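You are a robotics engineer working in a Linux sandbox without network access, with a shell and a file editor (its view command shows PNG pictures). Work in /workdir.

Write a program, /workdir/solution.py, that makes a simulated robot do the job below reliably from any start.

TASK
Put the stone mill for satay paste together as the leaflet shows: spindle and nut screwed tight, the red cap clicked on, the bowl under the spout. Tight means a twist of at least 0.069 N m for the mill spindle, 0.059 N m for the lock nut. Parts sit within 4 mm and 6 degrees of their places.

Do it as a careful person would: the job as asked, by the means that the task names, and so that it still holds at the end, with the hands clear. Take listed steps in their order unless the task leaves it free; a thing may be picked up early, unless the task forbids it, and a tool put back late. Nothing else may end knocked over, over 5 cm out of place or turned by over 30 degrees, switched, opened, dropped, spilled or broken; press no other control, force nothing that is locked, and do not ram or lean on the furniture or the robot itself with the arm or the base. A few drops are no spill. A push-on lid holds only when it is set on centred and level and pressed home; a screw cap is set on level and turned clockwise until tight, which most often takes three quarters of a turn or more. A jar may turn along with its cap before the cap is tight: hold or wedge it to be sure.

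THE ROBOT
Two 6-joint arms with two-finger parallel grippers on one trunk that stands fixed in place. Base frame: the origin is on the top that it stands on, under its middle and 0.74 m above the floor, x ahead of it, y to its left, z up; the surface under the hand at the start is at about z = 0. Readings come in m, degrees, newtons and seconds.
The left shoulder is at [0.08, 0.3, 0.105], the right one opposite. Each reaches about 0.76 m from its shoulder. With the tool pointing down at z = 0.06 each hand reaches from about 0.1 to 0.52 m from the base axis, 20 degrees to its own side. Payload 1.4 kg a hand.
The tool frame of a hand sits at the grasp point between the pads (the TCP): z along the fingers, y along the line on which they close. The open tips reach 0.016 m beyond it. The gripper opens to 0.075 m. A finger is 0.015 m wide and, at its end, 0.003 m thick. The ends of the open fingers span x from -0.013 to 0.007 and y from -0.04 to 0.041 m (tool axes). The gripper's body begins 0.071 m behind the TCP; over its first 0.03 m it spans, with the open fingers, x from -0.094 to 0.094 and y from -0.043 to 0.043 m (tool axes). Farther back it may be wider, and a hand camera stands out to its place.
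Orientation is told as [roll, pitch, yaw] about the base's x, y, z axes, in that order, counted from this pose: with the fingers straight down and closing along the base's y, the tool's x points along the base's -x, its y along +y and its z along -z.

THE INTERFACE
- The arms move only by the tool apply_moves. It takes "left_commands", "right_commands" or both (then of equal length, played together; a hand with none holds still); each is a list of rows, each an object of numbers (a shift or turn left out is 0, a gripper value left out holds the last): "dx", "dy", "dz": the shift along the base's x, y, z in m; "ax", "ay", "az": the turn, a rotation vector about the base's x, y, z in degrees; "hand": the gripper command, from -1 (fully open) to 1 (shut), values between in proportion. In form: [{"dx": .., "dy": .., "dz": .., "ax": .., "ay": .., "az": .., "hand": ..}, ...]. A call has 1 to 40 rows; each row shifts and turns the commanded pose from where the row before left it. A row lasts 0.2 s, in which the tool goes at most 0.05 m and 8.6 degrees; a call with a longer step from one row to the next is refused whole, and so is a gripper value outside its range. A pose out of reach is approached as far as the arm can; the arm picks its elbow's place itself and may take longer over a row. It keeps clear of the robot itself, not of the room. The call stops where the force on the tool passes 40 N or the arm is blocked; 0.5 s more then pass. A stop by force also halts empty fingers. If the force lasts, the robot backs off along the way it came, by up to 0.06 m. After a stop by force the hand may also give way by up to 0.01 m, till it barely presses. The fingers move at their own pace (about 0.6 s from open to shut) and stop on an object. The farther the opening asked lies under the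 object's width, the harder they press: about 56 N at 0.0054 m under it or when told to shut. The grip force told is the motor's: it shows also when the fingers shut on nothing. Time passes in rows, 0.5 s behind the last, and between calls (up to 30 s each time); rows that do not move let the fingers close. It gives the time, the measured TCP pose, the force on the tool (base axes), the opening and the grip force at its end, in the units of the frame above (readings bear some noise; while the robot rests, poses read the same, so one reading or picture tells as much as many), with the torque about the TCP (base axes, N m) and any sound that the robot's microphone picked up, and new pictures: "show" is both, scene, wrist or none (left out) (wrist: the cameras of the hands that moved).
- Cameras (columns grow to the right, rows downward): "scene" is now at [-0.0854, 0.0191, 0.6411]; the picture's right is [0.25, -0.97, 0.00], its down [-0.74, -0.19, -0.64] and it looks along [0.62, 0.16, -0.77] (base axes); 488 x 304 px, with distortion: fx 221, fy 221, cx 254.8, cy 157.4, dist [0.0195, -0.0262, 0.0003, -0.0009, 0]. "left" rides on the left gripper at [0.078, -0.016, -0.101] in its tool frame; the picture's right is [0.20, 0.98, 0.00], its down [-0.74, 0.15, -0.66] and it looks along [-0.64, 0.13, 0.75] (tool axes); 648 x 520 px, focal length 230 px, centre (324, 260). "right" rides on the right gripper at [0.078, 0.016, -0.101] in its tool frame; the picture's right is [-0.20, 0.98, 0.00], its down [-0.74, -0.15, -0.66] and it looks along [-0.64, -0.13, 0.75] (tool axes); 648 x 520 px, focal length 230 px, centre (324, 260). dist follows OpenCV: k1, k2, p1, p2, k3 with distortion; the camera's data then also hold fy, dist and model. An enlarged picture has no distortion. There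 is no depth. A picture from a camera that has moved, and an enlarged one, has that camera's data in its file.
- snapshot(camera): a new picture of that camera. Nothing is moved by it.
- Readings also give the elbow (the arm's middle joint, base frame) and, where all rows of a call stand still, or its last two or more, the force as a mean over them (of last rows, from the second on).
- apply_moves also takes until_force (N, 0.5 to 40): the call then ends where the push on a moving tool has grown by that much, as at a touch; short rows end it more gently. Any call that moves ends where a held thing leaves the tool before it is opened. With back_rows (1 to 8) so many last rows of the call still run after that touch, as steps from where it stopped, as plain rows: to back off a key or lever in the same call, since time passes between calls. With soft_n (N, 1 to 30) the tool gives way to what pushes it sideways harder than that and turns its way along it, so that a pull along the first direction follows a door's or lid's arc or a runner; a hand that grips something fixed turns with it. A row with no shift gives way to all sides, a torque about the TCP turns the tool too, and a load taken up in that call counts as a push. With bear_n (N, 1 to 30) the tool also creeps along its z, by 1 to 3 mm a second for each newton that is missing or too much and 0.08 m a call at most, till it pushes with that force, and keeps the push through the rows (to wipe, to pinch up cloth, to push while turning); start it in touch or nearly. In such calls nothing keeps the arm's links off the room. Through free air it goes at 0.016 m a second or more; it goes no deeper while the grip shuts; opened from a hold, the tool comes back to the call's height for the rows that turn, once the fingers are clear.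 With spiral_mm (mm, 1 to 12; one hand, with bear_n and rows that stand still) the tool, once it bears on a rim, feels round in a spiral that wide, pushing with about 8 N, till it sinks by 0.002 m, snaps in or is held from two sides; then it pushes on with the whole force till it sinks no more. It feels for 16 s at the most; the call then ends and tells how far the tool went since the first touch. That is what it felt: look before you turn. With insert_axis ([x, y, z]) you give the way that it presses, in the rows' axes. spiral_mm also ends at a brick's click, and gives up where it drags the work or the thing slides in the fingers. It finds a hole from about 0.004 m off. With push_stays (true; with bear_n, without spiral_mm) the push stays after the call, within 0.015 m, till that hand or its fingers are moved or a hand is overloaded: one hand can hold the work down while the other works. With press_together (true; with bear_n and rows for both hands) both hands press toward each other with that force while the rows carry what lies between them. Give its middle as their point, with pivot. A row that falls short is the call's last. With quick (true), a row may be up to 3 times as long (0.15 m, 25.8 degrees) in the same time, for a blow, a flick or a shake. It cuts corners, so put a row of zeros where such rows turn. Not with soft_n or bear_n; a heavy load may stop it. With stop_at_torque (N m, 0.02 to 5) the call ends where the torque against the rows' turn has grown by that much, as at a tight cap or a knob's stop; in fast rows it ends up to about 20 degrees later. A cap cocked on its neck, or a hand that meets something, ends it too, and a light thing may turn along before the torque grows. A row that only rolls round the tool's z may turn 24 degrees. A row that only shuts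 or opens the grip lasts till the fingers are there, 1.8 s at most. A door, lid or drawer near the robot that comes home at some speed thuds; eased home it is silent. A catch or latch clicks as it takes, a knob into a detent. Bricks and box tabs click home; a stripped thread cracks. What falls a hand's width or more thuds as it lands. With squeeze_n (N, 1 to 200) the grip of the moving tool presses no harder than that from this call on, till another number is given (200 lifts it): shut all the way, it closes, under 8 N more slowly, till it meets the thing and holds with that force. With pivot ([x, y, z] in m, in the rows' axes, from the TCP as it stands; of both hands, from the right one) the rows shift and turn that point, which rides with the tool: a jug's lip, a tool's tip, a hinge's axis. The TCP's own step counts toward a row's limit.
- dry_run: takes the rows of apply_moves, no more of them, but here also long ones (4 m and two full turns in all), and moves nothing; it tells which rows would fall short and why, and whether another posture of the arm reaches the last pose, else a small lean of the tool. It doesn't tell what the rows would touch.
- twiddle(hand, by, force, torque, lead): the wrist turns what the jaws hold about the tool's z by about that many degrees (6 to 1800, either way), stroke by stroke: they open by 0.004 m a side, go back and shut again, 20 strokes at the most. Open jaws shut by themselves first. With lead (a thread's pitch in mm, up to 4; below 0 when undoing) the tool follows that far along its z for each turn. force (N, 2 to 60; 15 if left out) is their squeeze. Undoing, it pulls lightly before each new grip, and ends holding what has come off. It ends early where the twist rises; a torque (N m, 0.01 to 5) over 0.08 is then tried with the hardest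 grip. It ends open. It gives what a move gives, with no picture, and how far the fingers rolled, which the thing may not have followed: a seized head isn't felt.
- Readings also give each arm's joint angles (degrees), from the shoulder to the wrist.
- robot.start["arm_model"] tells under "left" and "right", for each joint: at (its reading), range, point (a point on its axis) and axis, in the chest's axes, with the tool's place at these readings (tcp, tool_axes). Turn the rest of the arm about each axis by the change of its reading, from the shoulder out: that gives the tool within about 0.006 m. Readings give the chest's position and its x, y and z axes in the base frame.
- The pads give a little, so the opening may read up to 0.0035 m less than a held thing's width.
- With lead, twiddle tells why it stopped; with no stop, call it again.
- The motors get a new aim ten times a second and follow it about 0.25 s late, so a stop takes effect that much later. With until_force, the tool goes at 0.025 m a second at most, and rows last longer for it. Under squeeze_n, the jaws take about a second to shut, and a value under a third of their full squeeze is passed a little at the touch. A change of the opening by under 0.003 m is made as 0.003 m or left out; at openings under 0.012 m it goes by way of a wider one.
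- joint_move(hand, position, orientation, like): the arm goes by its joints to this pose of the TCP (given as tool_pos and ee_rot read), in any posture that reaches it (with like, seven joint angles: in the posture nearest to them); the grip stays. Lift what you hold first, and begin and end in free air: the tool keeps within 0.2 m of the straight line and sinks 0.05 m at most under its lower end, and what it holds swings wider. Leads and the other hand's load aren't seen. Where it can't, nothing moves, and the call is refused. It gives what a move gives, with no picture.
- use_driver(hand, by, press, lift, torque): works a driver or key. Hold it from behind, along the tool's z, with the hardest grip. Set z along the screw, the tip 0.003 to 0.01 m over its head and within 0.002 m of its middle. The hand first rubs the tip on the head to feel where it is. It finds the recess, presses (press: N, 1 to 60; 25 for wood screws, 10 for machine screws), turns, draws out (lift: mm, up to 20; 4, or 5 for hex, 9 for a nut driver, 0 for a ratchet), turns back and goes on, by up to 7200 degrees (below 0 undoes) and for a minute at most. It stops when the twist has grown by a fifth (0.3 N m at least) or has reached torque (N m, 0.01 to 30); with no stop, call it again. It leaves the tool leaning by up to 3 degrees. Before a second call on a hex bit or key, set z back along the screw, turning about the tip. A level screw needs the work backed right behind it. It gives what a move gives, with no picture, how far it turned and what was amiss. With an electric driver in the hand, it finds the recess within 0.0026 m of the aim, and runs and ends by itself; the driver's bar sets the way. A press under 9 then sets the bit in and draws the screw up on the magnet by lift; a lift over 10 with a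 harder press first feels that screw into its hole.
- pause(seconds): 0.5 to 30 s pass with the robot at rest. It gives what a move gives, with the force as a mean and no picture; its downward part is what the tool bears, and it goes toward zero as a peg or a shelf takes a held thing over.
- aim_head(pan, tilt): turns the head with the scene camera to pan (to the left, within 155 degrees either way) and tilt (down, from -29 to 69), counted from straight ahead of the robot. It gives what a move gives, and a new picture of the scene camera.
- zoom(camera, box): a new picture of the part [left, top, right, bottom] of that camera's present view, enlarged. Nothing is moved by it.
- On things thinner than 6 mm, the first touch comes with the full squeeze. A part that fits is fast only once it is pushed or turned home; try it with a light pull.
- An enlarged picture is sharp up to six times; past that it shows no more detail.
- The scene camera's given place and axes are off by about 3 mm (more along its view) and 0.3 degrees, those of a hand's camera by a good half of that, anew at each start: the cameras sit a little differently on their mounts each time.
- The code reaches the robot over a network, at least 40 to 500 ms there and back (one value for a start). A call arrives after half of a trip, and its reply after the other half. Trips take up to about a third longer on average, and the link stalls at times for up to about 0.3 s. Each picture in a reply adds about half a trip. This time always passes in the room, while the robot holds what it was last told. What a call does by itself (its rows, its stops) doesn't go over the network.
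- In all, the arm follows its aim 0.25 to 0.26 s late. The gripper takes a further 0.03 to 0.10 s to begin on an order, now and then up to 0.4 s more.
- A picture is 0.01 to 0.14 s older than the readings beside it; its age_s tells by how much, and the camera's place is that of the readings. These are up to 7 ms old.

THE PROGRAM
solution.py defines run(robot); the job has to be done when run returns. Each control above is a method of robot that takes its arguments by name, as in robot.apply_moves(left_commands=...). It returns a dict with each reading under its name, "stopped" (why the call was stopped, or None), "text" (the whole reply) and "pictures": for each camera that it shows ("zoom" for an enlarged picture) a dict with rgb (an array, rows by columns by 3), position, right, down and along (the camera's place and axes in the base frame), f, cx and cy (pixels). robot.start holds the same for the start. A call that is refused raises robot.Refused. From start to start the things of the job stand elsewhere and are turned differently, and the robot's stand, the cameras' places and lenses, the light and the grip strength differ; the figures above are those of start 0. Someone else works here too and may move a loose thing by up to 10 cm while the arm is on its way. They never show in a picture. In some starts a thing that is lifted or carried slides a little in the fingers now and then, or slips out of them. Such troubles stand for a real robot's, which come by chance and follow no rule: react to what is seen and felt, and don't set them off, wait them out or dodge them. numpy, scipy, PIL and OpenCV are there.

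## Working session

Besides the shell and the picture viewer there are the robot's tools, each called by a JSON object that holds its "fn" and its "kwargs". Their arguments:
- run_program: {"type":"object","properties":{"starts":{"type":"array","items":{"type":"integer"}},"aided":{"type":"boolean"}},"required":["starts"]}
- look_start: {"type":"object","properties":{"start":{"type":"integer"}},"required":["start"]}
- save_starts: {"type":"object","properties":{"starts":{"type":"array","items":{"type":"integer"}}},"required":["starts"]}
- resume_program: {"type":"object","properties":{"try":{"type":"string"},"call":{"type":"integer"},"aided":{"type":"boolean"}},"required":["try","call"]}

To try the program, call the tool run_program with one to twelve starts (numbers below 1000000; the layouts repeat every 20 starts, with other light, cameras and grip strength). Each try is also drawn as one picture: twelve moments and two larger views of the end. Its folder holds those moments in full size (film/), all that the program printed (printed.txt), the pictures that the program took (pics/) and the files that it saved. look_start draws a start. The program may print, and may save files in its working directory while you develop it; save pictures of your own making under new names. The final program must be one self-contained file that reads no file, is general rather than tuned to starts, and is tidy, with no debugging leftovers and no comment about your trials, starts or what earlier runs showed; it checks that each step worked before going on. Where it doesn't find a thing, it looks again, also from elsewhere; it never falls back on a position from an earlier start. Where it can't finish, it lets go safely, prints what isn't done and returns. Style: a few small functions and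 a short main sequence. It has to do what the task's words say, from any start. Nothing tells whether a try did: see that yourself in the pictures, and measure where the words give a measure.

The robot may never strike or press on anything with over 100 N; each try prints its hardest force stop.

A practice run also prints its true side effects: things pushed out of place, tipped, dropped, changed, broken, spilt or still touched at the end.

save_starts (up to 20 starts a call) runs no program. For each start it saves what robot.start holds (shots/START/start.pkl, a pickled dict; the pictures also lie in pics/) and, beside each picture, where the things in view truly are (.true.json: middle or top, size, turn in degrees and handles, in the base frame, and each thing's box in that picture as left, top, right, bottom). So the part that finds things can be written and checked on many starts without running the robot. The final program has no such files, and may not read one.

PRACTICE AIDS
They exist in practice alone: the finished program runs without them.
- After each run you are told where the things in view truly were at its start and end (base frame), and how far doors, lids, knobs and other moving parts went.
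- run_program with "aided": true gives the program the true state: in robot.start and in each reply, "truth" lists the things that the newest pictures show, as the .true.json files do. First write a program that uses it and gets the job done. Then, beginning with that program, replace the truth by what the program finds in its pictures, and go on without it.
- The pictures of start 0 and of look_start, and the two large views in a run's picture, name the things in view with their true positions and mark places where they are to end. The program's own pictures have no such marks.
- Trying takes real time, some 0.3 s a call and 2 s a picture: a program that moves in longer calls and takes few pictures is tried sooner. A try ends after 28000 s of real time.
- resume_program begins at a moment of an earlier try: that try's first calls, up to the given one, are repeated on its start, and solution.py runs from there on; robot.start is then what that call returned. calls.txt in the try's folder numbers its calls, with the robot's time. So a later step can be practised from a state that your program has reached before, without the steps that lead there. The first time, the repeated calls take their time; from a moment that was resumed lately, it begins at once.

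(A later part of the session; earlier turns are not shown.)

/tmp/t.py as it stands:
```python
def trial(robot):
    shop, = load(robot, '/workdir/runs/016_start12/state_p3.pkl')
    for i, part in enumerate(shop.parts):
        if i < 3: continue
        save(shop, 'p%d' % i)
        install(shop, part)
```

View /tmp/a.png

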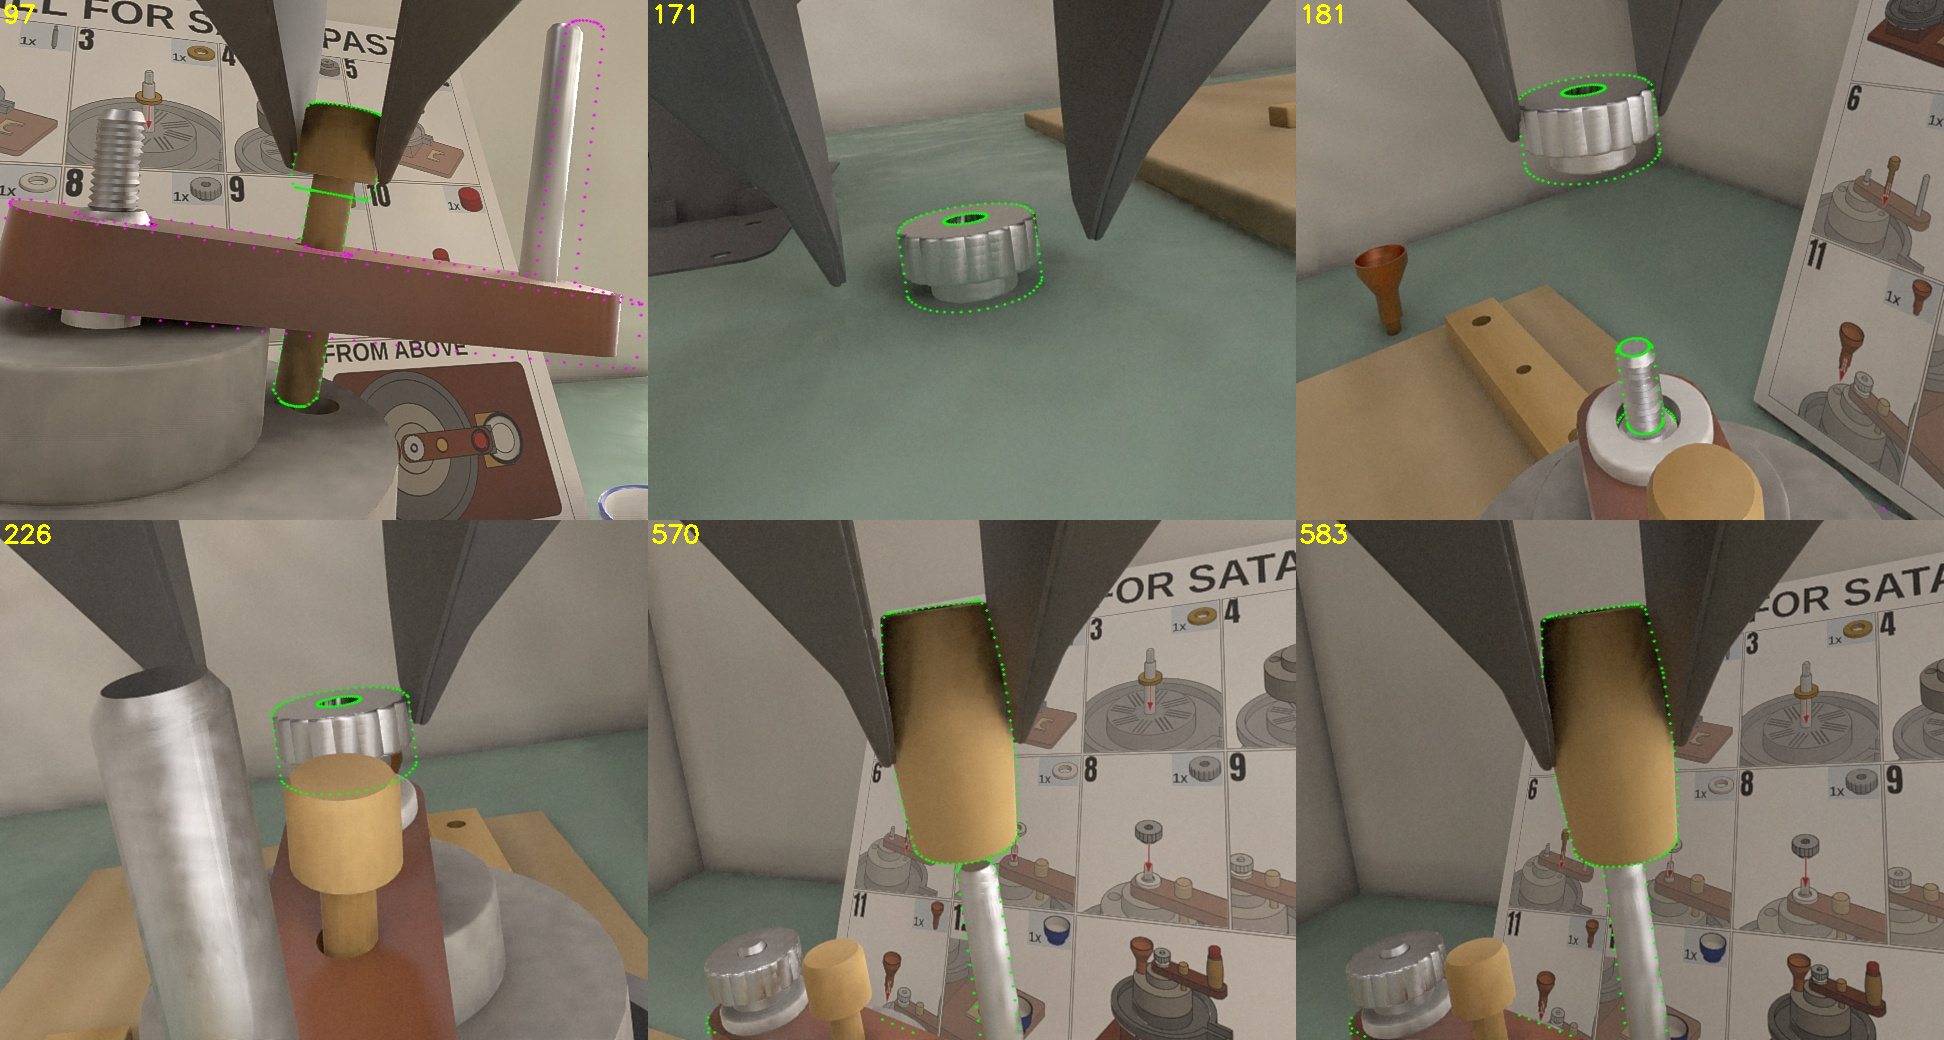

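```bash
cd /workdir && ls && wc -l src/* dev/hooks.py && cat build.sh from.sh && cat src/1_geometry.py src/2_vision.py
```

```text
__pycache__
build.sh
dev
from.sh
lay.py
mont.py
ov.py
pics
runs
shots
solution.py
src
start0
  149 src/1_geometry.py
  193 src/2_vision.py
  108 src/3_models.py
  112 src/4_arm.py
   68 src/5_shop.py
  277 src/6_skills.py
   82 dev/hooks.py
  989 total
#!/bin/sh
cat src/[1-9]_*.py > solution.py
[ -n "$1" ] && cat dev/hooks.py "$1" >> solution.py
python3 -m py_compile solution.py && wc -l solution.py
#!/bin/sh
# from.sh RUN PART : build a trial that goes on from a saved part
sed "s/RUN/$1/; s/FROM/$2/g" dev/t4.py > /tmp/t.py && ./build.sh /tmp/t.py && grep "SAVED p$2 " runs/$1/log.txt
"""Puts the stone mill together as its leaflet shows.

Things are found by laying the edges of their models on the pictures. A Kalman filter keeps their
poses together with the errors of the arms and cameras, so that each look also calibrates the arm.
Lengths are in metres and angles in radians, but models and spreads are in millimetres and degrees.
"""
from collections import namedtuple
from itertools import accumulate

import cv2
import numpy as np
from scipy.spatial.transform import Rotation

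MM, DEG = 0.001, np.pi / 180
UNITS = np.repeat([MM, DEG], 3)


class Trouble(Exception):
    """A step did not go as planned."""


# ---------------------------------------------------------------- poses

def unit(v):
    return v / (np.linalg.norm(v, axis=-1, keepdims=True) + 1e-12)


def about(axis, angles):
    """Rotation matrices about the x, y or z axis."""
    angles = np.asarray(angles, float)
    return Rotation.from_rotvec(angles.reshape(-1, 1) * np.eye(3)[axis]).as_matrix().reshape(*angles.shape, 3, 3)


def pose(place=(0, 0, 0), turn=np.eye(3)):
    """4 x 4 poses from places and rotation matrices."""
    T = np.tile(np.eye(4), (*np.broadcast_shapes(np.shape(place)[:-1], turn.shape[:-2]), 1, 1))
    T[..., :3, :3], T[..., :3, 3] = turn, place
    return T


def inv(T):
    return np.linalg.inv(T)


def raised(T, height):
    return pose(np.multiply.outer(height, (0, 0, 1))) @ T


def put(T, points):
    """Points, as rows, carried by one pose or by each of several."""
    turned = np.asarray(points) @ np.swapaxes(T[..., :3, :3], -1, -2)
    return turned + (T[..., :3, 3] if np.ndim(points) == 1 else T[..., None, :3, 3])


def gap(A, B):
    """The shift and turn, in A's axes, that lead from pose A to pose B."""
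    T = inv(A) @ B
    return np.r_[T[:3, 3], Rotation.from_matrix(T[:3, :3]).as_rotvec()]


def moved(T, step):
    return T @ pose(step[..., :3], Rotation.from_rotvec(step[..., 3:]).as_matrix())


def adjoint(T):
    """The matrix that carries a small shift and turn from T's frame to the frame that T is given in."""
    R = T[:3, :3]
    return np.block([[R, np.cross(T[:3, 3], R.T).T], [0 * R, R]])


# ---------------------------------------------------------------- shapes

Shape = namedtuple("Shape", "points tangents left right triangles blocks")


def loft(rings, step, blocks=()):
    """The surface through a stack of closed outlines: points on its edges, with the faces on both sides."""
    a, d = rings[:-1] * MM, rings[1:] * MM
    b, c = np.roll(a, -1, 1), np.roll(d, -1, 1)
    faces = unit(np.cross(d - b, c - a))
    edges = np.concatenate([np.stack(e, -2).reshape(-1, 4, 3) for e in
                            ((a[1:], b[1:], faces[:-1], faces[1:]), (a, d, np.roll(faces, 1, 1), faces))])
    edges = edges[(edges[:, 2] * edges[:, 3]).sum(1) < 0.99999]
    count = np.ceil(np.linalg.norm(edges[:, 1] - edges[:, 0], axis=1) / (step * MM)).astype(int)
    share = np.concatenate([(np.arange(n) + 0.5) / n for n in count])[:, None]
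    start, end, left, right = np.repeat(edges, count, 0).transpose(1, 0, 2)
    coarse = rings[:, ::max(1, rings.shape[1] // 24)] * MM
    a, d = coarse[:-1], coarse[1:]
    b, c = np.roll(a, -1, 1), np.roll(d, -1, 1)
    triangles = np.concatenate([np.stack(t, -2).reshape(-1, 3, 3) for t in ((a, c, b), (a, d, c))])
    return Shape(start + share * (end - start), unit(end - start), left, right, triangles, np.reshape(blocks, (-1, 7)) * MM)


def lathe(profile, x=0.0, step=2.0, sides=48):
    """A turned solid from (radius, height) pairs, listed from the top outward and down."""
    angle = np.arange(sides) * 2 * np.pi / sides
    rings = np.array([np.c_[x + r * np.cos(angle), r * np.sin(angle), z + 0 * angle] for r, z in profile])
    walls = [(max(r, s), low, high) for (r, high), (s, low) in zip(profile, profile[1:]) if high > low + 1.3]
    return loft(rings, step, [(x - r, -r, low, x + r, r, high, r) for r, low, high in walls])


def slab(x0, x1, y0, y1, z0, z1, corner=0.0, step=4.0):
    """A box with rounded upright edges."""
    arc = np.linspace(0, np.pi / 2, 6 if corner else 1) + np.c_[0:4] * np.pi / 2
    centres = np.array([(x1, y1), (x0, y1), (x0, y0), (x1, y0)]) + corner * np.array([(-1, -1), (1, -1), (1, 1), (-1, 1)])
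    outline = (centres[:, None] + corner * np.stack([np.cos(arc), np.sin(arc)], -1)).reshape(-1, 2)
    middle = 0 * outline + outline.mean(0)
    rings = np.array([np.c_[o, np.full(len(o), z)] for o, z in ((middle, z1), (outline, z1), (outline, z0), (middle, z0))])
    return loft(rings, step, (x0, y0, z0, x1, y1, z1, corner))


def hole(radius, z, x=0.0):
    return lathe([(radius, z - 0.4), (radius, z), (radius + 0.4, z)], x, sides=24)


def join(*shapes):
    return Shape(*map(np.concatenate, zip(*shapes)))


def hidden(points, eye, triangles):
    """Which points lie behind one of the triangles, seen from the eye."""
    corners = triangles - eye
    corners = corners[np.linalg.det(corners) < -1e-13]
    rays = points - eye
    rays = rays - 1.2 * MM * unit(rays)
    u, v, w = inv(corners).astype("f4").transpose(2, 0, 1) @ rays.T.astype("f4")
    return ((u > 0) & (v > 0) & (w > 0) & (u + v + w > 1)).any(0)


def contour(shape, eye, screens=()):
    """Indices of the edge points that show from the eye: outlines and sharp creases."""
    rays = eye - shape.points
    left, right = (rays * shape.left).sum(1) > 0, (rays * shape.right).sum(1) > 0
    sharp = (shape.left * shape.right).sum(1) < 0.6
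    index = np.flatnonzero((left != right) | (left & sharp))
    return index[~hidden(shape.points[index], eye, np.concatenate([shape.triangles, *screens]))]


def distances(points, blocks):
    """How far each point lies outside each block (below 0: inside), with the blocks as the first axis."""
    result = []
    for block in blocks:
        x, y, z = np.moveaxis(np.abs(points - (block[:3] + block[3:6]) / 2) - (block[3:6] - block[:3]) / 2, -1, 0)
        x, y = x + block[6], y + block[6]
        side = np.hypot(x.clip(0), y.clip(0)) + np.maximum(x, y).clip(None, 0) - block[6]
        result.append(np.hypot(side.clip(0), z.clip(0)) + np.maximum(side, z).clip(None, 0))
    return np.array(result)


# ---------------------------------------------------------------- edges in pictures

class View:
    """A picture without distortion, with its camera and its colour gradients."""

    def __init__(self, picture, camera):
        self.rgb, self.camera, self.f = picture["rgb"], camera, picture["f"]
        self.centre = np.array([picture["cx"], picture["cy"]]) - 0.5
        self.size = np.array(self.rgb.shape[1::-1])
        self.logs = cv2.GaussianBlur(np.log(self.rgb.astype("f4") + 15), (0, 0), 1.1)
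        self.slopes = [cv2.Sobel(self.logs, -1, *d, scale=1 / 8) for d in ((1, 0), (0, 1))]
        self.noise = max(0.006, 2.5 * float(np.median(np.linalg.norm(self.slopes[0], axis=2))))

    def pixels(self, T, points):
        local = put(inv(self.camera.pose()) @ T, points)
        return local[..., :2] / np.maximum(local[..., 2:], 1e-3) * self.f + self.centre

    def shows(self, pixels, margin=3):
        return ((pixels > margin) & (pixels < self.size - margin)).all(-1)

    def eye(self, T):
        return put(inv(T), self.camera.pose()[:3, 3])

    def outline(self, shape, T, screens=()):
        """Indices of the edge points that the picture shows of a shape at pose T."""
        index = contour(shape, self.eye(T), [put(inv(T), s) for s in screens])
        return index[self.shows(self.pixels(T, shape.points[index]))]

    def trace(self, shape, T, index):
        """Pixels and normals of these edge points, and how a shift and turn of the shape moves them."""
        points = shape.points[index]
        pixels = self.pixels(T, points)
        normals = unit(self.pixels(T, points + 1e-4 * shape.tangents[index]) - pixels)[:, ::-1] * (1, -1)
        pull = np.stack([((self.pixels(T, points + 1e-5 * e) - pixels) * normals).sum(1) for e in np.eye(3)], 1) * 1e5
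        return pixels, normals, np.c_[pull, np.cross(points, pull)]

    def edges_near(self, pixels, normals, reach):
        """For each pixel, the offset of the likeliest edge along its normal, and how clear that edge is."""
        offsets = np.arange(-int(reach) - 1, int(reach) + 2)
        line = (pixels[:, None] + offsets[:, None] * normals[:, None]).astype("f4")
        gx, gy = (cv2.remap(s, line, None, cv2.INTER_LINEAR) for s in self.slopes)
        nx, ny = normals.T[..., None, None]
        steep = (np.linalg.norm(gx * nx + gy * ny, axis=-1) - 0.7 * np.linalg.norm(gx * ny - gy * nx, axis=-1)).clip(0)
        before, here, after = steep[:, :-2], steep[:, 1:-1], steep[:, 2:]
        clear = (here >= before) * (here > after) * here ** 2 / (here ** 2 + self.noise ** 2)
        best = np.argmax(clear * here ** 0.3 * np.exp(-(offsets[1:-1] / reach) ** 2), 1)
        before, here, after, clear = (a[np.arange(len(best)), best] for a in (before, here, after, clear))
        return offsets[best + 1] + np.clip((after - before) / (4 * here - 2 * before - 2 * after + 1e-9), -0.5, 0.5), clear

    def edge_maps(self, slack):
        """For eight directions, how clearly an edge of that direction lies within slack pixels."""
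        gx, gy = self.slopes
        xx, xy, yy = (gx * gx).sum(2), (gx * gy).sum(2), (gy * gy).sum(2)
        maps = []
        for c, s in about(2, np.arange(8) * np.pi / 8)[:, :2, 0].astype("f4"):
            along = np.abs(c * c * xx + 2 * c * s * xy + s * s * yy)
            steep = (np.sqrt(along) - 1.5 * np.sqrt(np.abs(xx + yy - along))).clip(0) ** 2
            clear = cv2.dilate(steep / (steep + self.noise ** 2), np.ones((2 * slack + 1,) * 2))
            maps.append(cv2.blur(clear, (slack + 1 | 1,) * 2))
        return np.array(maps)


Fit = namedtuple("Fit", "pose score information count")


def fit(view, shape, T, prior, doubt, screens=(), reaches=(8, 6, 4, 3, 2)):
    """Move a shape from pose T till its edges lie on the picture's, held to the prior pose by its covariance."""
    stiffness = inv(doubt)
    for turn, reach in enumerate(reaches):
        if turn % 2 == 0:
            index = view.outline(shape, T, screens)
        if len(index) < 8:
            return Fit(prior, 0.0, 0 * doubt, 0)
        pixels, normals, slope = view.trace(shape, T, index)
        offset, clear = view.edges_near(pixels, normals, reach)
        step = np.zeros(6)
        for width in (1.0, 0.5, 0.3, 0.3):
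            weight = clear / (1 + ((offset - slope @ step) / max(width * reach, 0.7)) ** 2) ** 2
            weighted = slope.T * weight * min(1, 60 / len(index)) / max(1, reach / 3) ** 2
            step = np.linalg.solve(weighted @ slope + stiffness, weighted @ offset + stiffness @ gap(T, prior))
        T = moved(T, step)
    return Fit(T, np.mean(clear * np.exp(-((offset - slope @ step) / 1.5) ** 2)), weighted @ slope, len(index))


def directions(normals):
    return np.round(np.arctan2(normals[..., 1], normals[..., 0]) * 8 / np.pi).astype(int) % 8


def guesses(view, shape, T, doubt, index, reach, count=5):
    """The poses, among those that the doubt allows, at which the shape meets most edges."""
    index, slack = index[::1 + len(index) // 150], 2 + reach // 25
    steps = np.r_[[np.zeros(6)], np.random.default_rng(0).multivariate_normal(np.zeros(6), doubt, 300)]
    poses = moved(T, steps[np.argsort(((steps @ inv(doubt)) * steps).sum(1))])
    pixels = view.pixels(poses, shape.points[index])
    shifts = pixels.mean(1) - pixels[0].mean(0)
    pixels -= shifts[:, None]
    margin = 2 * reach + 1
    maps = np.pad(view.edge_maps(slack), ((0, 0), (margin, margin), (margin, margin)), constant_values=0.1)
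    camera = view.camera.pose()
    scale = put(inv(camera) @ T, shape.points[index])[:, 2].mean() / view.f
    found, tried = [], np.zeros(len(poses), bool)
    for _ in range(25):
        k = np.argmin(tried)
        tried |= np.linalg.norm(pixels - pixels[k], axis=2).mean(1) < slack
        origins = (pixels[k].round().astype(int) + margin - reach).clip(0, view.size + margin - 1)
        votes = sum(maps[d, v:v + margin, u:u + margin] for d, (u, v) in zip(directions(view.trace(shape, poses[k], index)[1]), origins))
        for v, u in np.argwhere((votes == cv2.dilate(votes, np.ones((9, 9)))) & (votes > 0.7 * votes.max())):
            found.append((votes[v, u], camera[:3, :2] @ ((u - reach, v - reach) - shifts[k]) * scale, k))
        if tried.all():
            break
    return [pose(shift) @ poses[k] for _, shift, k in sorted(found, key=lambda f: -f[0])[:count]]


def camera_pose(picture):
    axes = np.column_stack([picture[k] for k in ("right", "down", "along")])
    return pose(picture["position"], Rotation.from_matrix(axes).as_matrix())


# ---------------------------------------------------------------- what is known, and how well

class Body:
    """Something with a pose on its parent, and perhaps a shape."""

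    def __init__(self, name="", shape=None):
        self.name, self.shape, self.parent, self.local = name, shape, None, np.eye(4)

    def pose(self):
        return self.parent.pose() @ self.local if self.parent else self.local

    def screws(self):
        """How its six unknowns move it, in the room's frame."""
        return adjoint(self.pose())

    def nudge(self, step):
        self.local = moved(self.local, step)


class Belief:
    """A Kalman filter over a tree of bodies, with six unknowns for each."""

    def __init__(self):
        self.cells, self.doubt = {}, np.zeros((0, 0))

    def fix(self, body, parent, T, spread, frame=None):
        """Forget what is known of a body, and put it on a parent at pose T."""
        if body not in self.cells:
            self.cells[body] = slice(len(self.doubt), len(self.doubt) + 6)
            self.doubt = np.pad(self.doubt, (0, 6))
        body.parent, body.local = parent, inv(parent.pose()) @ T if parent else T
        self.doubt[self.cells[body]] = self.doubt[:, self.cells[body]] = 0
        self.loosen(body, spread, frame)
        return body

    def loosen(self, body, spread, frame=None):
        """Allow that a body has moved by the spread, along and about the axes of the frame or its own."""
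        root = (np.eye(6) if frame is None else adjoint(inv(body.pose()) @ frame)) * spread * UNITS
        self.doubt[self.cells[body], self.cells[body]] += root @ root.T

    def between(self, body, other):
        """How the unknowns move a body against another, in its own frame."""
        slope, into = np.zeros((6, len(self.doubt))), adjoint(inv(body.pose()))
        for link, sign in ((body, 1), (other, -1)):
            while link:
                slope[:, self.cells[link]] += sign * into @ link.screws()
                link = link.parent
        return slope

    def measure(self, view, body, screens=(), least=0.45):
        """Look for a body where it is thought to be. Learn from it if it is there; return how well it fits."""
        T, slope = body.pose(), self.between(body, view.camera)
        index = view.outline(body.shape, T, screens)
        if len(index) < 12:
            return 0.0
        depth = np.r_[view.eye(T), 0, 0, 0] * 0.1 * MM / np.ptp(body.shape.points[index], axis=0).max()
        doubt = slope @ self.doubt @ slope.T + np.diag((0.1 * UNITS) ** 2) + np.outer(depth, depth)
        pull = view.trace(body.shape, T, index)[2]
        reach = int(3.5 * np.sqrt(np.percentile(((pull @ doubt) * pull).sum(1), 80)))
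        starts = [T] + (guesses(view, body.shape, T, doubt, index, min(reach, 120)) if reach > 7 else [])
        reaches = np.geomspace(np.clip(reach / 2, 5, 14), 2, 7)
        fits = [fit(view, body.shape, start, T, doubt, screens, reaches) for start in starts]
        surprises = [gap(T, f.pose) @ np.linalg.solve(doubt, gap(T, f.pose)) for f in fits]
        best, surprise = max(zip(fits, surprises), key=lambda pair: pair[0].score - 0.004 * pair[1])
        score = best.score - 0.004 * max(0, surprise - 20)
        if score >= least:
            gain = self.doubt @ slope.T @ inv(doubt)
            self.doubt -= gain @ (doubt - inv(inv(doubt) + best.information)) @ gain.T
            self.doubt = (self.doubt + self.doubt.T) / 2
            steps = gain @ gap(T, best.pose)
            for other, cells in self.cells.items():
                other.nudge(steps[cells])
        return score
```

```bash
cd /workdir && cat src/3_models.py src/4_arm.py
```

```text
# ---------------------------------------------------------------- the kit and the robot

def ring(inner, outer, height, edge):
    return lathe([(inner, height / 2), (inner, height), (outer - edge, height), (outer, height - edge), (outer, edge),
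                  (outer - edge, 0), (inner, 0), (inner, height / 2)])


# The mill's origin is the top middle of the lower stone, the board's the middle of its underside; x runs along the spout.
MILL = join(lathe([(0, 0), (46.9, 0), (46.9, -19.7), (72.9, -19.7), (72.9, -8.9), (83, -8.9), (83, -24), (0, -24)], step=12),
            hole(3.9, 0.01), slab(-49, 49, -49, 49, -76, -24, step=8), slab(-90, 180, -85, 85, -89.6, -76, 10.6, step=8),
            *[slab(83, 108.8, y, y + 7.3, -26.6, -8.9, step=7) for y in (-15.1, 7.8)],
            *[slab(89.7, 130.8, y, y + 9.6, -76, -71.8, step=8) for y in (-29.2, 19.6)])
BOARD = join(slab(-410, 410, -170, 170, 0, 9, step=12), slab(-385.5, -195.5, 82, 118, 9, 27, step=6),
             *[slab(x - 6, x + 6, -120, -80, 9, 16, step=8) for x in (-200, -135)],
             *[slab(x - 4, x + 4, -132, -88, 9, 16, step=8) for x in (235, 302)])
BOARD_TOP, MILL_TOP = 9 * MM, 99 * MM


class Part(Body):
    """A part to be fitted. Its origin is the middle of its underside, its z its axis."""

    def __init__(self, name, shape, hold, width, host, seat, entry, squeeze=40):
        super().__init__(name, shape)
        self.hold, self.seat = np.multiply(hold, MM), pose(np.multiply(seat, MM))
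        self.width, self.host, self.squeeze = width * MM, host, squeeze
        self.entry, self.way = entry * MM, unit(np.array([1, 0, 0.12] if name == "bowl" else [0, 0, 1]))
        self.height, self.keyed = shape.points[:, 2].max(), name in ("upper stone", "crank arm")


def kit():
    """The parts in the leaflet's order: shape, point and width to grip, what takes it and where, and the way down into that."""
    return [
        Part("spindle", lathe([(0, 92), (3.1, 92), (3.6, 91.3), (3.6, 76), (5.2, 76), (6, 75.2), (6, 10.5), (5.5, 10), (3.7, 10), (3.7, 1), (3, 0), (0, 0)], step=3),
             (0, 0, 40), 12, "mill", (0, 0, -10), 10),
        Part("brass ring", ring(6.5, 13, 5, 0.7), (0, 0, 5.2), 26, "mill", (0, 0, 0), 82),
        Part("upper stone", join(lathe([(0, 49), (25.8, 49), (25.8, 33), (47, 33), (47, 0), (0, 0)], step=7),
                                 hole(6.6, 49), hole(5.1, 33, 38), hole(6.5, 33, -37)), (0, 0, 42), 51.6, "mill", (0, 0, 0.5), 81.5, 200),
        Part("crank arm", join(slab(-16, 106, -14, 14, 0, 12, 10), hole(6.5, 12), hole(4.4, 12, 38),
                               lathe([(0, 69), (3, 69), (4, 68), (4, 12)], 90, 3, 24)), (90, 0, 40), 8, "mill", (0, 0, 49.5), 32.5),
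        Part("drive peg", lathe([(0, 53), (6.8, 53), (8, 51.8), (8, 38.2), (6.8, 37), (4, 37), (4, 1.5), (2.5, 0), (0, 0)]),
             (0, 0, 45), 16, "crank arm", (38, 0, -25), 37),
        Part("white washer", ring(6.5, 12.5, 4, 0.5), (0, 0, 5.2), 25, "mill", (0, 0, 61.5), 20.5),
        Part("lock nut", ring(4.2, 13.2, 14, 0.8), (0, 0, 10), 26.4, "mill", (0, 0, 66), 16, 20),
        Part("crank grip", lathe([(4.45, 24), (4.45, 48), (9.1, 48), (10.3, 46.8), (12, 34), (12, 14), (10.3, 1.2), (9.1, 0), (4.45, 0), (4.45, 24)]),
             (0, 0, 24), 24, "crank arm", (90, 0, 12), 57),
        Part("red cap", lathe([(0, 14), (7.5, 13.3), (9, 12), (9, 0.7), (8.3, 0), (4, 0), (4, 8), (0, 8)]), (0, 0, 7), 18, "crank arm", (90, 0, 61), 8),
        Part("feed hopper", lathe([(4, 30), (17, 60), (18.5, 60), (18.5, 51), (8, 31), (7.6, 11), (5.7, 11), (5.7, 3), (4, 0), (3, 0), (3, 20)]),
             (0, 0, 56), 37, "upper stone", (-37, 0, 22), 11, 15),
        Part("bowl", lathe([(0, 7), (20, 10), (25.7, 32), (28, 32), (26.4, 16), (24.5, 12), (18.7, 5), (18.7, 0), (0, 0)], step=4),
             (0, 0, 27), 56, "mill", (122, 0, -76), 28, 15)]


DOWN = np.diag([-1.0, 1.0, -1.0])
SHOULDER, UPPER_ARM, FOREARM, WRIST_LINK = np.array([0.02, 0, 0.1049]), 0.264, 0.2523, 0.074
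LIMITS = np.array([[-140, -28, 30, -11.8, -88, -118], [140, 165, 170, 164, 88, 118]]) * DEG
# In the tool's frame: where the wrist's axes meet, and the point of the pads that pinches.
WRIST, PINCH = np.array([-44, 0, -166.3]) * MM, np.array([4, 0, 12.3]) * MM
WIDEST = 75 * MM
# Cuts through a finger from its tip up: z, x of its back, y of its inner and outer face. Its front is at x = 7.
FINGER = np.array([(16.2, -3.3, 0, 2.7), (7.8, -11.9, 0, 4.3), (-10.9, -28.8, 0.85, 7.5), (-52.7, -66.2, 3.45, 25.1), (-58, -66, 4, 25.5)])
CARRIAGE = slab(-80, -25, -55, 55, -100, -51)
# Balls that cover the gripper's body and the left hand's camera: x, y, z, radius.
BALLS = np.array([(x, y, -78, 24) for x in (-70, -42, -14) for y in (-38, 0, 38)] + [(-44, 0, z, 34) for z in (-115, -145, -175)]
                 + [(86, -17, -110, 21), (55, -12, -135, 14), (20, -6, -150, 14)]) * MM


def fingers(opening):
    half = opening / MM / 2
    rings = np.array([[(7, half + near, z), (7, half + far, z), (back, half + far, z), (back, half + near, z)] for z, back, near, far in FINGER])
    rings = np.r_[[0 * rings[0] + rings[0].mean(0)], rings]
    return join(loft(rings, 3), loft(rings[:, ::-1] * (1, -1, 1), 3))


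def finger_balls(opening):
    balls = []
    for z in (14.7, 10, 4, -3, -11, -21, -33, -47):
        back, near, far = (np.interp(-z, -FINGER[:, 0], column) for column in FINGER.T[1:])
        radius = (far - near) / 2
        balls += [(x, side * (opening / MM / 2 + near + radius), z, radius) for x in np.linspace(back + radius, 7 - radius, 4) for side in (1, -1)]
    return np.array(balls) * MM


def aim(heading, lean):
    """The tool's orientation with level jaws, the fingers leaning from straight down toward the heading."""
    return about(2, heading) @ about(1, -np.asarray(lean)) @ DOWN


def joints(T):
    """Joint angles for tool poses over the arm's foot: swing, upper arm, elbow, wrist pitch, wrist yaw, roll."""
    x, y, z = np.moveaxis(put(T, WRIST), -1, 0)
    R = about(2, -np.arctan2(y, x)) @ T[..., :3, :3]
    pitch = np.arctan2(R[..., 0, 2], -R[..., 2, 2])
    R = about(1, pitch) @ R
    out, up = np.hypot(x, y) - SHOULDER[0] - WRIST_LINK * np.sin(pitch), z - SHOULDER[2] + WRIST_LINK * np.cos(pitch)
    elbow = np.arccos(np.clip((UPPER_ARM ** 2 + FOREARM ** 2 - out ** 2 - up ** 2) / (2 * UPPER_ARM * FOREARM), -1, 1))
    lift = np.arctan2(up, out) + np.arctan2(FOREARM * np.sin(elbow), UPPER_ARM - FOREARM * np.cos(elbow))
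    return np.stack([np.arctan2(y, x), lift, elbow, pitch - lift - elbow + np.pi, np.arcsin(R[..., 1, 2].clip(-1, 1)),
                     np.arctan2(R[..., 0, 1], -R[..., 0, 0])], -1)


def links(q):
    """The frames of the six joints, and the tool's pose, over the arm's foot."""
    q = np.moveaxis(q, -1, 0)
    steps = [pose(turn=about(2, q[0])), pose(SHOULDER, about(1, -q[1])), pose((UPPER_ARM, 0, 0), about(1, np.pi - q[2])),
             pose((FOREARM, 0, 0), about(1, -q[3])), pose((0, 0, -WRIST_LINK), about(0, q[4])), pose(turn=DOWN @ about(2, q[5])), pose(-WRIST)]
    return list(accumulate(steps, np.matmul))


# ---------------------------------------------------------------- an arm

class Arm(Body):
    """One arm with its hand and camera. Its own unknowns are the offsets of its joints."""

    def __init__(self, shop, name):
        super().__init__(name)
        self.shop, self.offsets, self.q, self.held = shop, np.zeros(6), None, None
        start, belief = shop.robot.start, shop.belief
        self.foot = pose((*start["arm_model"][name]["point"][0][:2], 0))
        self.side = np.sign(self.foot[1, 3])
        self.rest = pose((0.40, self.side * 0.33, 0.40), aim(self.side * 5 * DEG, 75 * DEG))
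        belief.fix(self, belief.fix(Body(), None, self.foot, (5, 5, 3, 0.2, 0.2, 0.4)), self.foot, [2] * 6)
        self.hand = belief.fix(Body("fingers"), self, self.pose(), (1.5, 1.5, 1.5, 0.5, 0.5, 1))
        self.read(start)
        self.sent, self.ease = links(self.q)[-1], np.zeros(6)
        self.camera = belief.fix(Body(name), self.hand, camera_pose(start["pictures"][name]), (1.8, 1.8, 1.8, 0.2, 0.2, 0.2))

    def screws(self):
        frames = self.parent.pose() @ links(self.q + self.offsets)[:6]
        axes = frames[range(6), :3, (2, 1, 1, 1, 0, 2)]
        return np.c_[np.cross(frames[:, :3, 3], axes), axes].T * (1, -1, -1, -1, 1, 1) * DEG / UNITS

    def nudge(self, step):
        self.offsets += step * DEG / UNITS
        self.local = links(self.q + self.offsets)[-1]

    def read(self, reply):
        turn = Rotation.from_euler("xyz", reply[self.name + "_ee_rot"], degrees=True).as_matrix()
        q = joints(inv(self.foot) @ pose(reply[self.name + "_tool_pos"], turn @ DOWN))
        way = 0 if self.q is None else min(1, np.linalg.norm(q - self.q))
        self.q, self.opening = q, reply[self.name + "_opening"]
        self.nudge(np.zeros(6))
        self.shop.belief.loosen(self.hand, np.repeat([1, 0.25], 3) * (0.15 + 0.7 * np.sqrt(way)))
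        self.hand.shape = fingers(self.opening)

    def solve(self, T):
        """The joint readings at which the hand is at these poses."""
        return joints(inv(self.parent.pose()) @ T @ inv(self.hand.local)) - self.offsets

    def balls(self, q, opening, load=None):
        """Centres and radii of balls that cover the arm, and what it holds, at these joint readings."""
        frames = [self.parent.pose() @ frame for frame in links(q + self.offsets)]
        hand = np.r_[finger_balls(opening), BALLS * (1, self.side, 1, 1)]
        if load:
            points = put(load.local, load.shape.points[::1 + len(load.shape.points) // 60])
            hand = np.r_[hand, np.c_[points, np.full(len(points), 2 * MM)]]
        forearm = np.linspace((0, 0, 0), (FOREARM, 0, 0), 5)
        centres = np.concatenate([put(frames[-1] @ self.hand.local, hand[:, :3]), put(frames[2], forearm)], -2)
        return centres, np.r_[hand[:, 3], [0.05] * 5]

    def strain(self, q):
        """A cost for postures near the joints' limits or with a twisted wrist; infinite beyond the limits."""
        slack = np.minimum(q - LIMITS[0], LIMITS[1] - q) / DEG
        cost = ((1 - slack / 14).clip(0) ** 2).sum(-1) + 0.15 * (q[..., 4:] ** 2).sum(-1)
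        return np.where(slack.min(-1) > 2.5, cost, np.inf)

    def command(self, rows, **options):
        reply = self.shop.robot.apply_moves(**{self.name + "_commands": rows}, **options)
        self.read(reply)
        return reply

    def follow(self, path, pace=0.03, **options):
        """Move through a path of joint readings, by at most the pace in each row."""
        poses, rows = links(np.vstack([self.q, path]))[-1], []
        for A, B in zip(poses, poses[1:]):
            step = (gap(A, B).reshape(2, 3) @ A[:3, :3].T) / [[1], [DEG]]
            count = int(max(np.linalg.norm(step, axis=1) / (pace, 8))) + 1
            rows += [dict(zip(("dx", "dy", "dz", "ax", "ay", "az"), (step.ravel() / count).tolist()))] * count
        self.sent = pose(self.sent[:3, 3] + poses[-1, :3, 3] - poses[0, :3, 3], poses[-1, :3, :3] @ poses[0, :3, :3].T @ self.sent[:3, :3])
        for first in range(0, len(rows), 40):
            reply = self.command(rows[first:first + 40], **options)
            if reply["stopped"]:
                self.sent = links(self.q)[-1]
                break
        return reply

    def pressure(self):
        """How far the command has run ahead of the hand, beyond what it did when the hand was free."""
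        return self.sent[:3, 3] - links(self.q + self.ease)[-1][:3, 3]

    def relax(self):
        self.follow(2 * self.q + self.ease - joints(self.sent))

    def settle(self, T, within=0.7 * MM, pace=0.012):
        """Go straight to a pose, and correct what the soft joints leave."""
        for gain in (1, 0.8, 0.7, 0.6, 0.6, 0.6, 0.5):
            if self.follow([self.q + gain * (self.solve(T) - self.q)] * 3, pace)["stopped"]:
                raise Trouble("the arm met something")
            miss = gap(self.hand.pose(), T)
            if np.linalg.norm(miss[:3]) < within and np.linalg.norm(miss[3:]) < within * 1.2 * DEG / MM:
                break

    def travel(self, T):
        """Go to a far pose by the joints, in a bow that keeps clear of everything."""
        share = np.linspace(0, 1, 21)[1:, None]
        bows = np.r_[[np.zeros(6)], self.shop.random.normal((0, 14, -4, 0, 0, 0), (12, 14, 16, 14, 10, 8), (70, 6)) * DEG]
        paths = self.q + (self.solve(T) - self.q) * (3 - 2 * share) * share ** 2 + bows[:, None] * np.sin(np.pi * share).clip(0) ** 1.2
        paths = paths.clip(LIMITS[0] + DEG, LIMITS[1] - DEG)
        gaps = self.shop.clearances(self, *self.balls(paths, self.opening, self.held))
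        cost = ((1 - gaps / 0.035).clip(0) ** 3).sum((0, 2)) + 50 * (gaps.min(0) < 0).sum(1) + np.linalg.norm(bows, axis=1)
        if self.follow(paths[np.argmin(cost)], 0.04)["stopped"]:
            raise Trouble("the arm was stopped on its way")

    def open(self, opening):
        self.command([{"hand": float(np.clip(1 - 2 * opening / WIDEST, -1, 1))}])

    def shut(self, squeeze):
        self.ease = joints(self.sent) - self.q
        self.command([{"hand": 1.0}], squeeze_n=squeeze)
```

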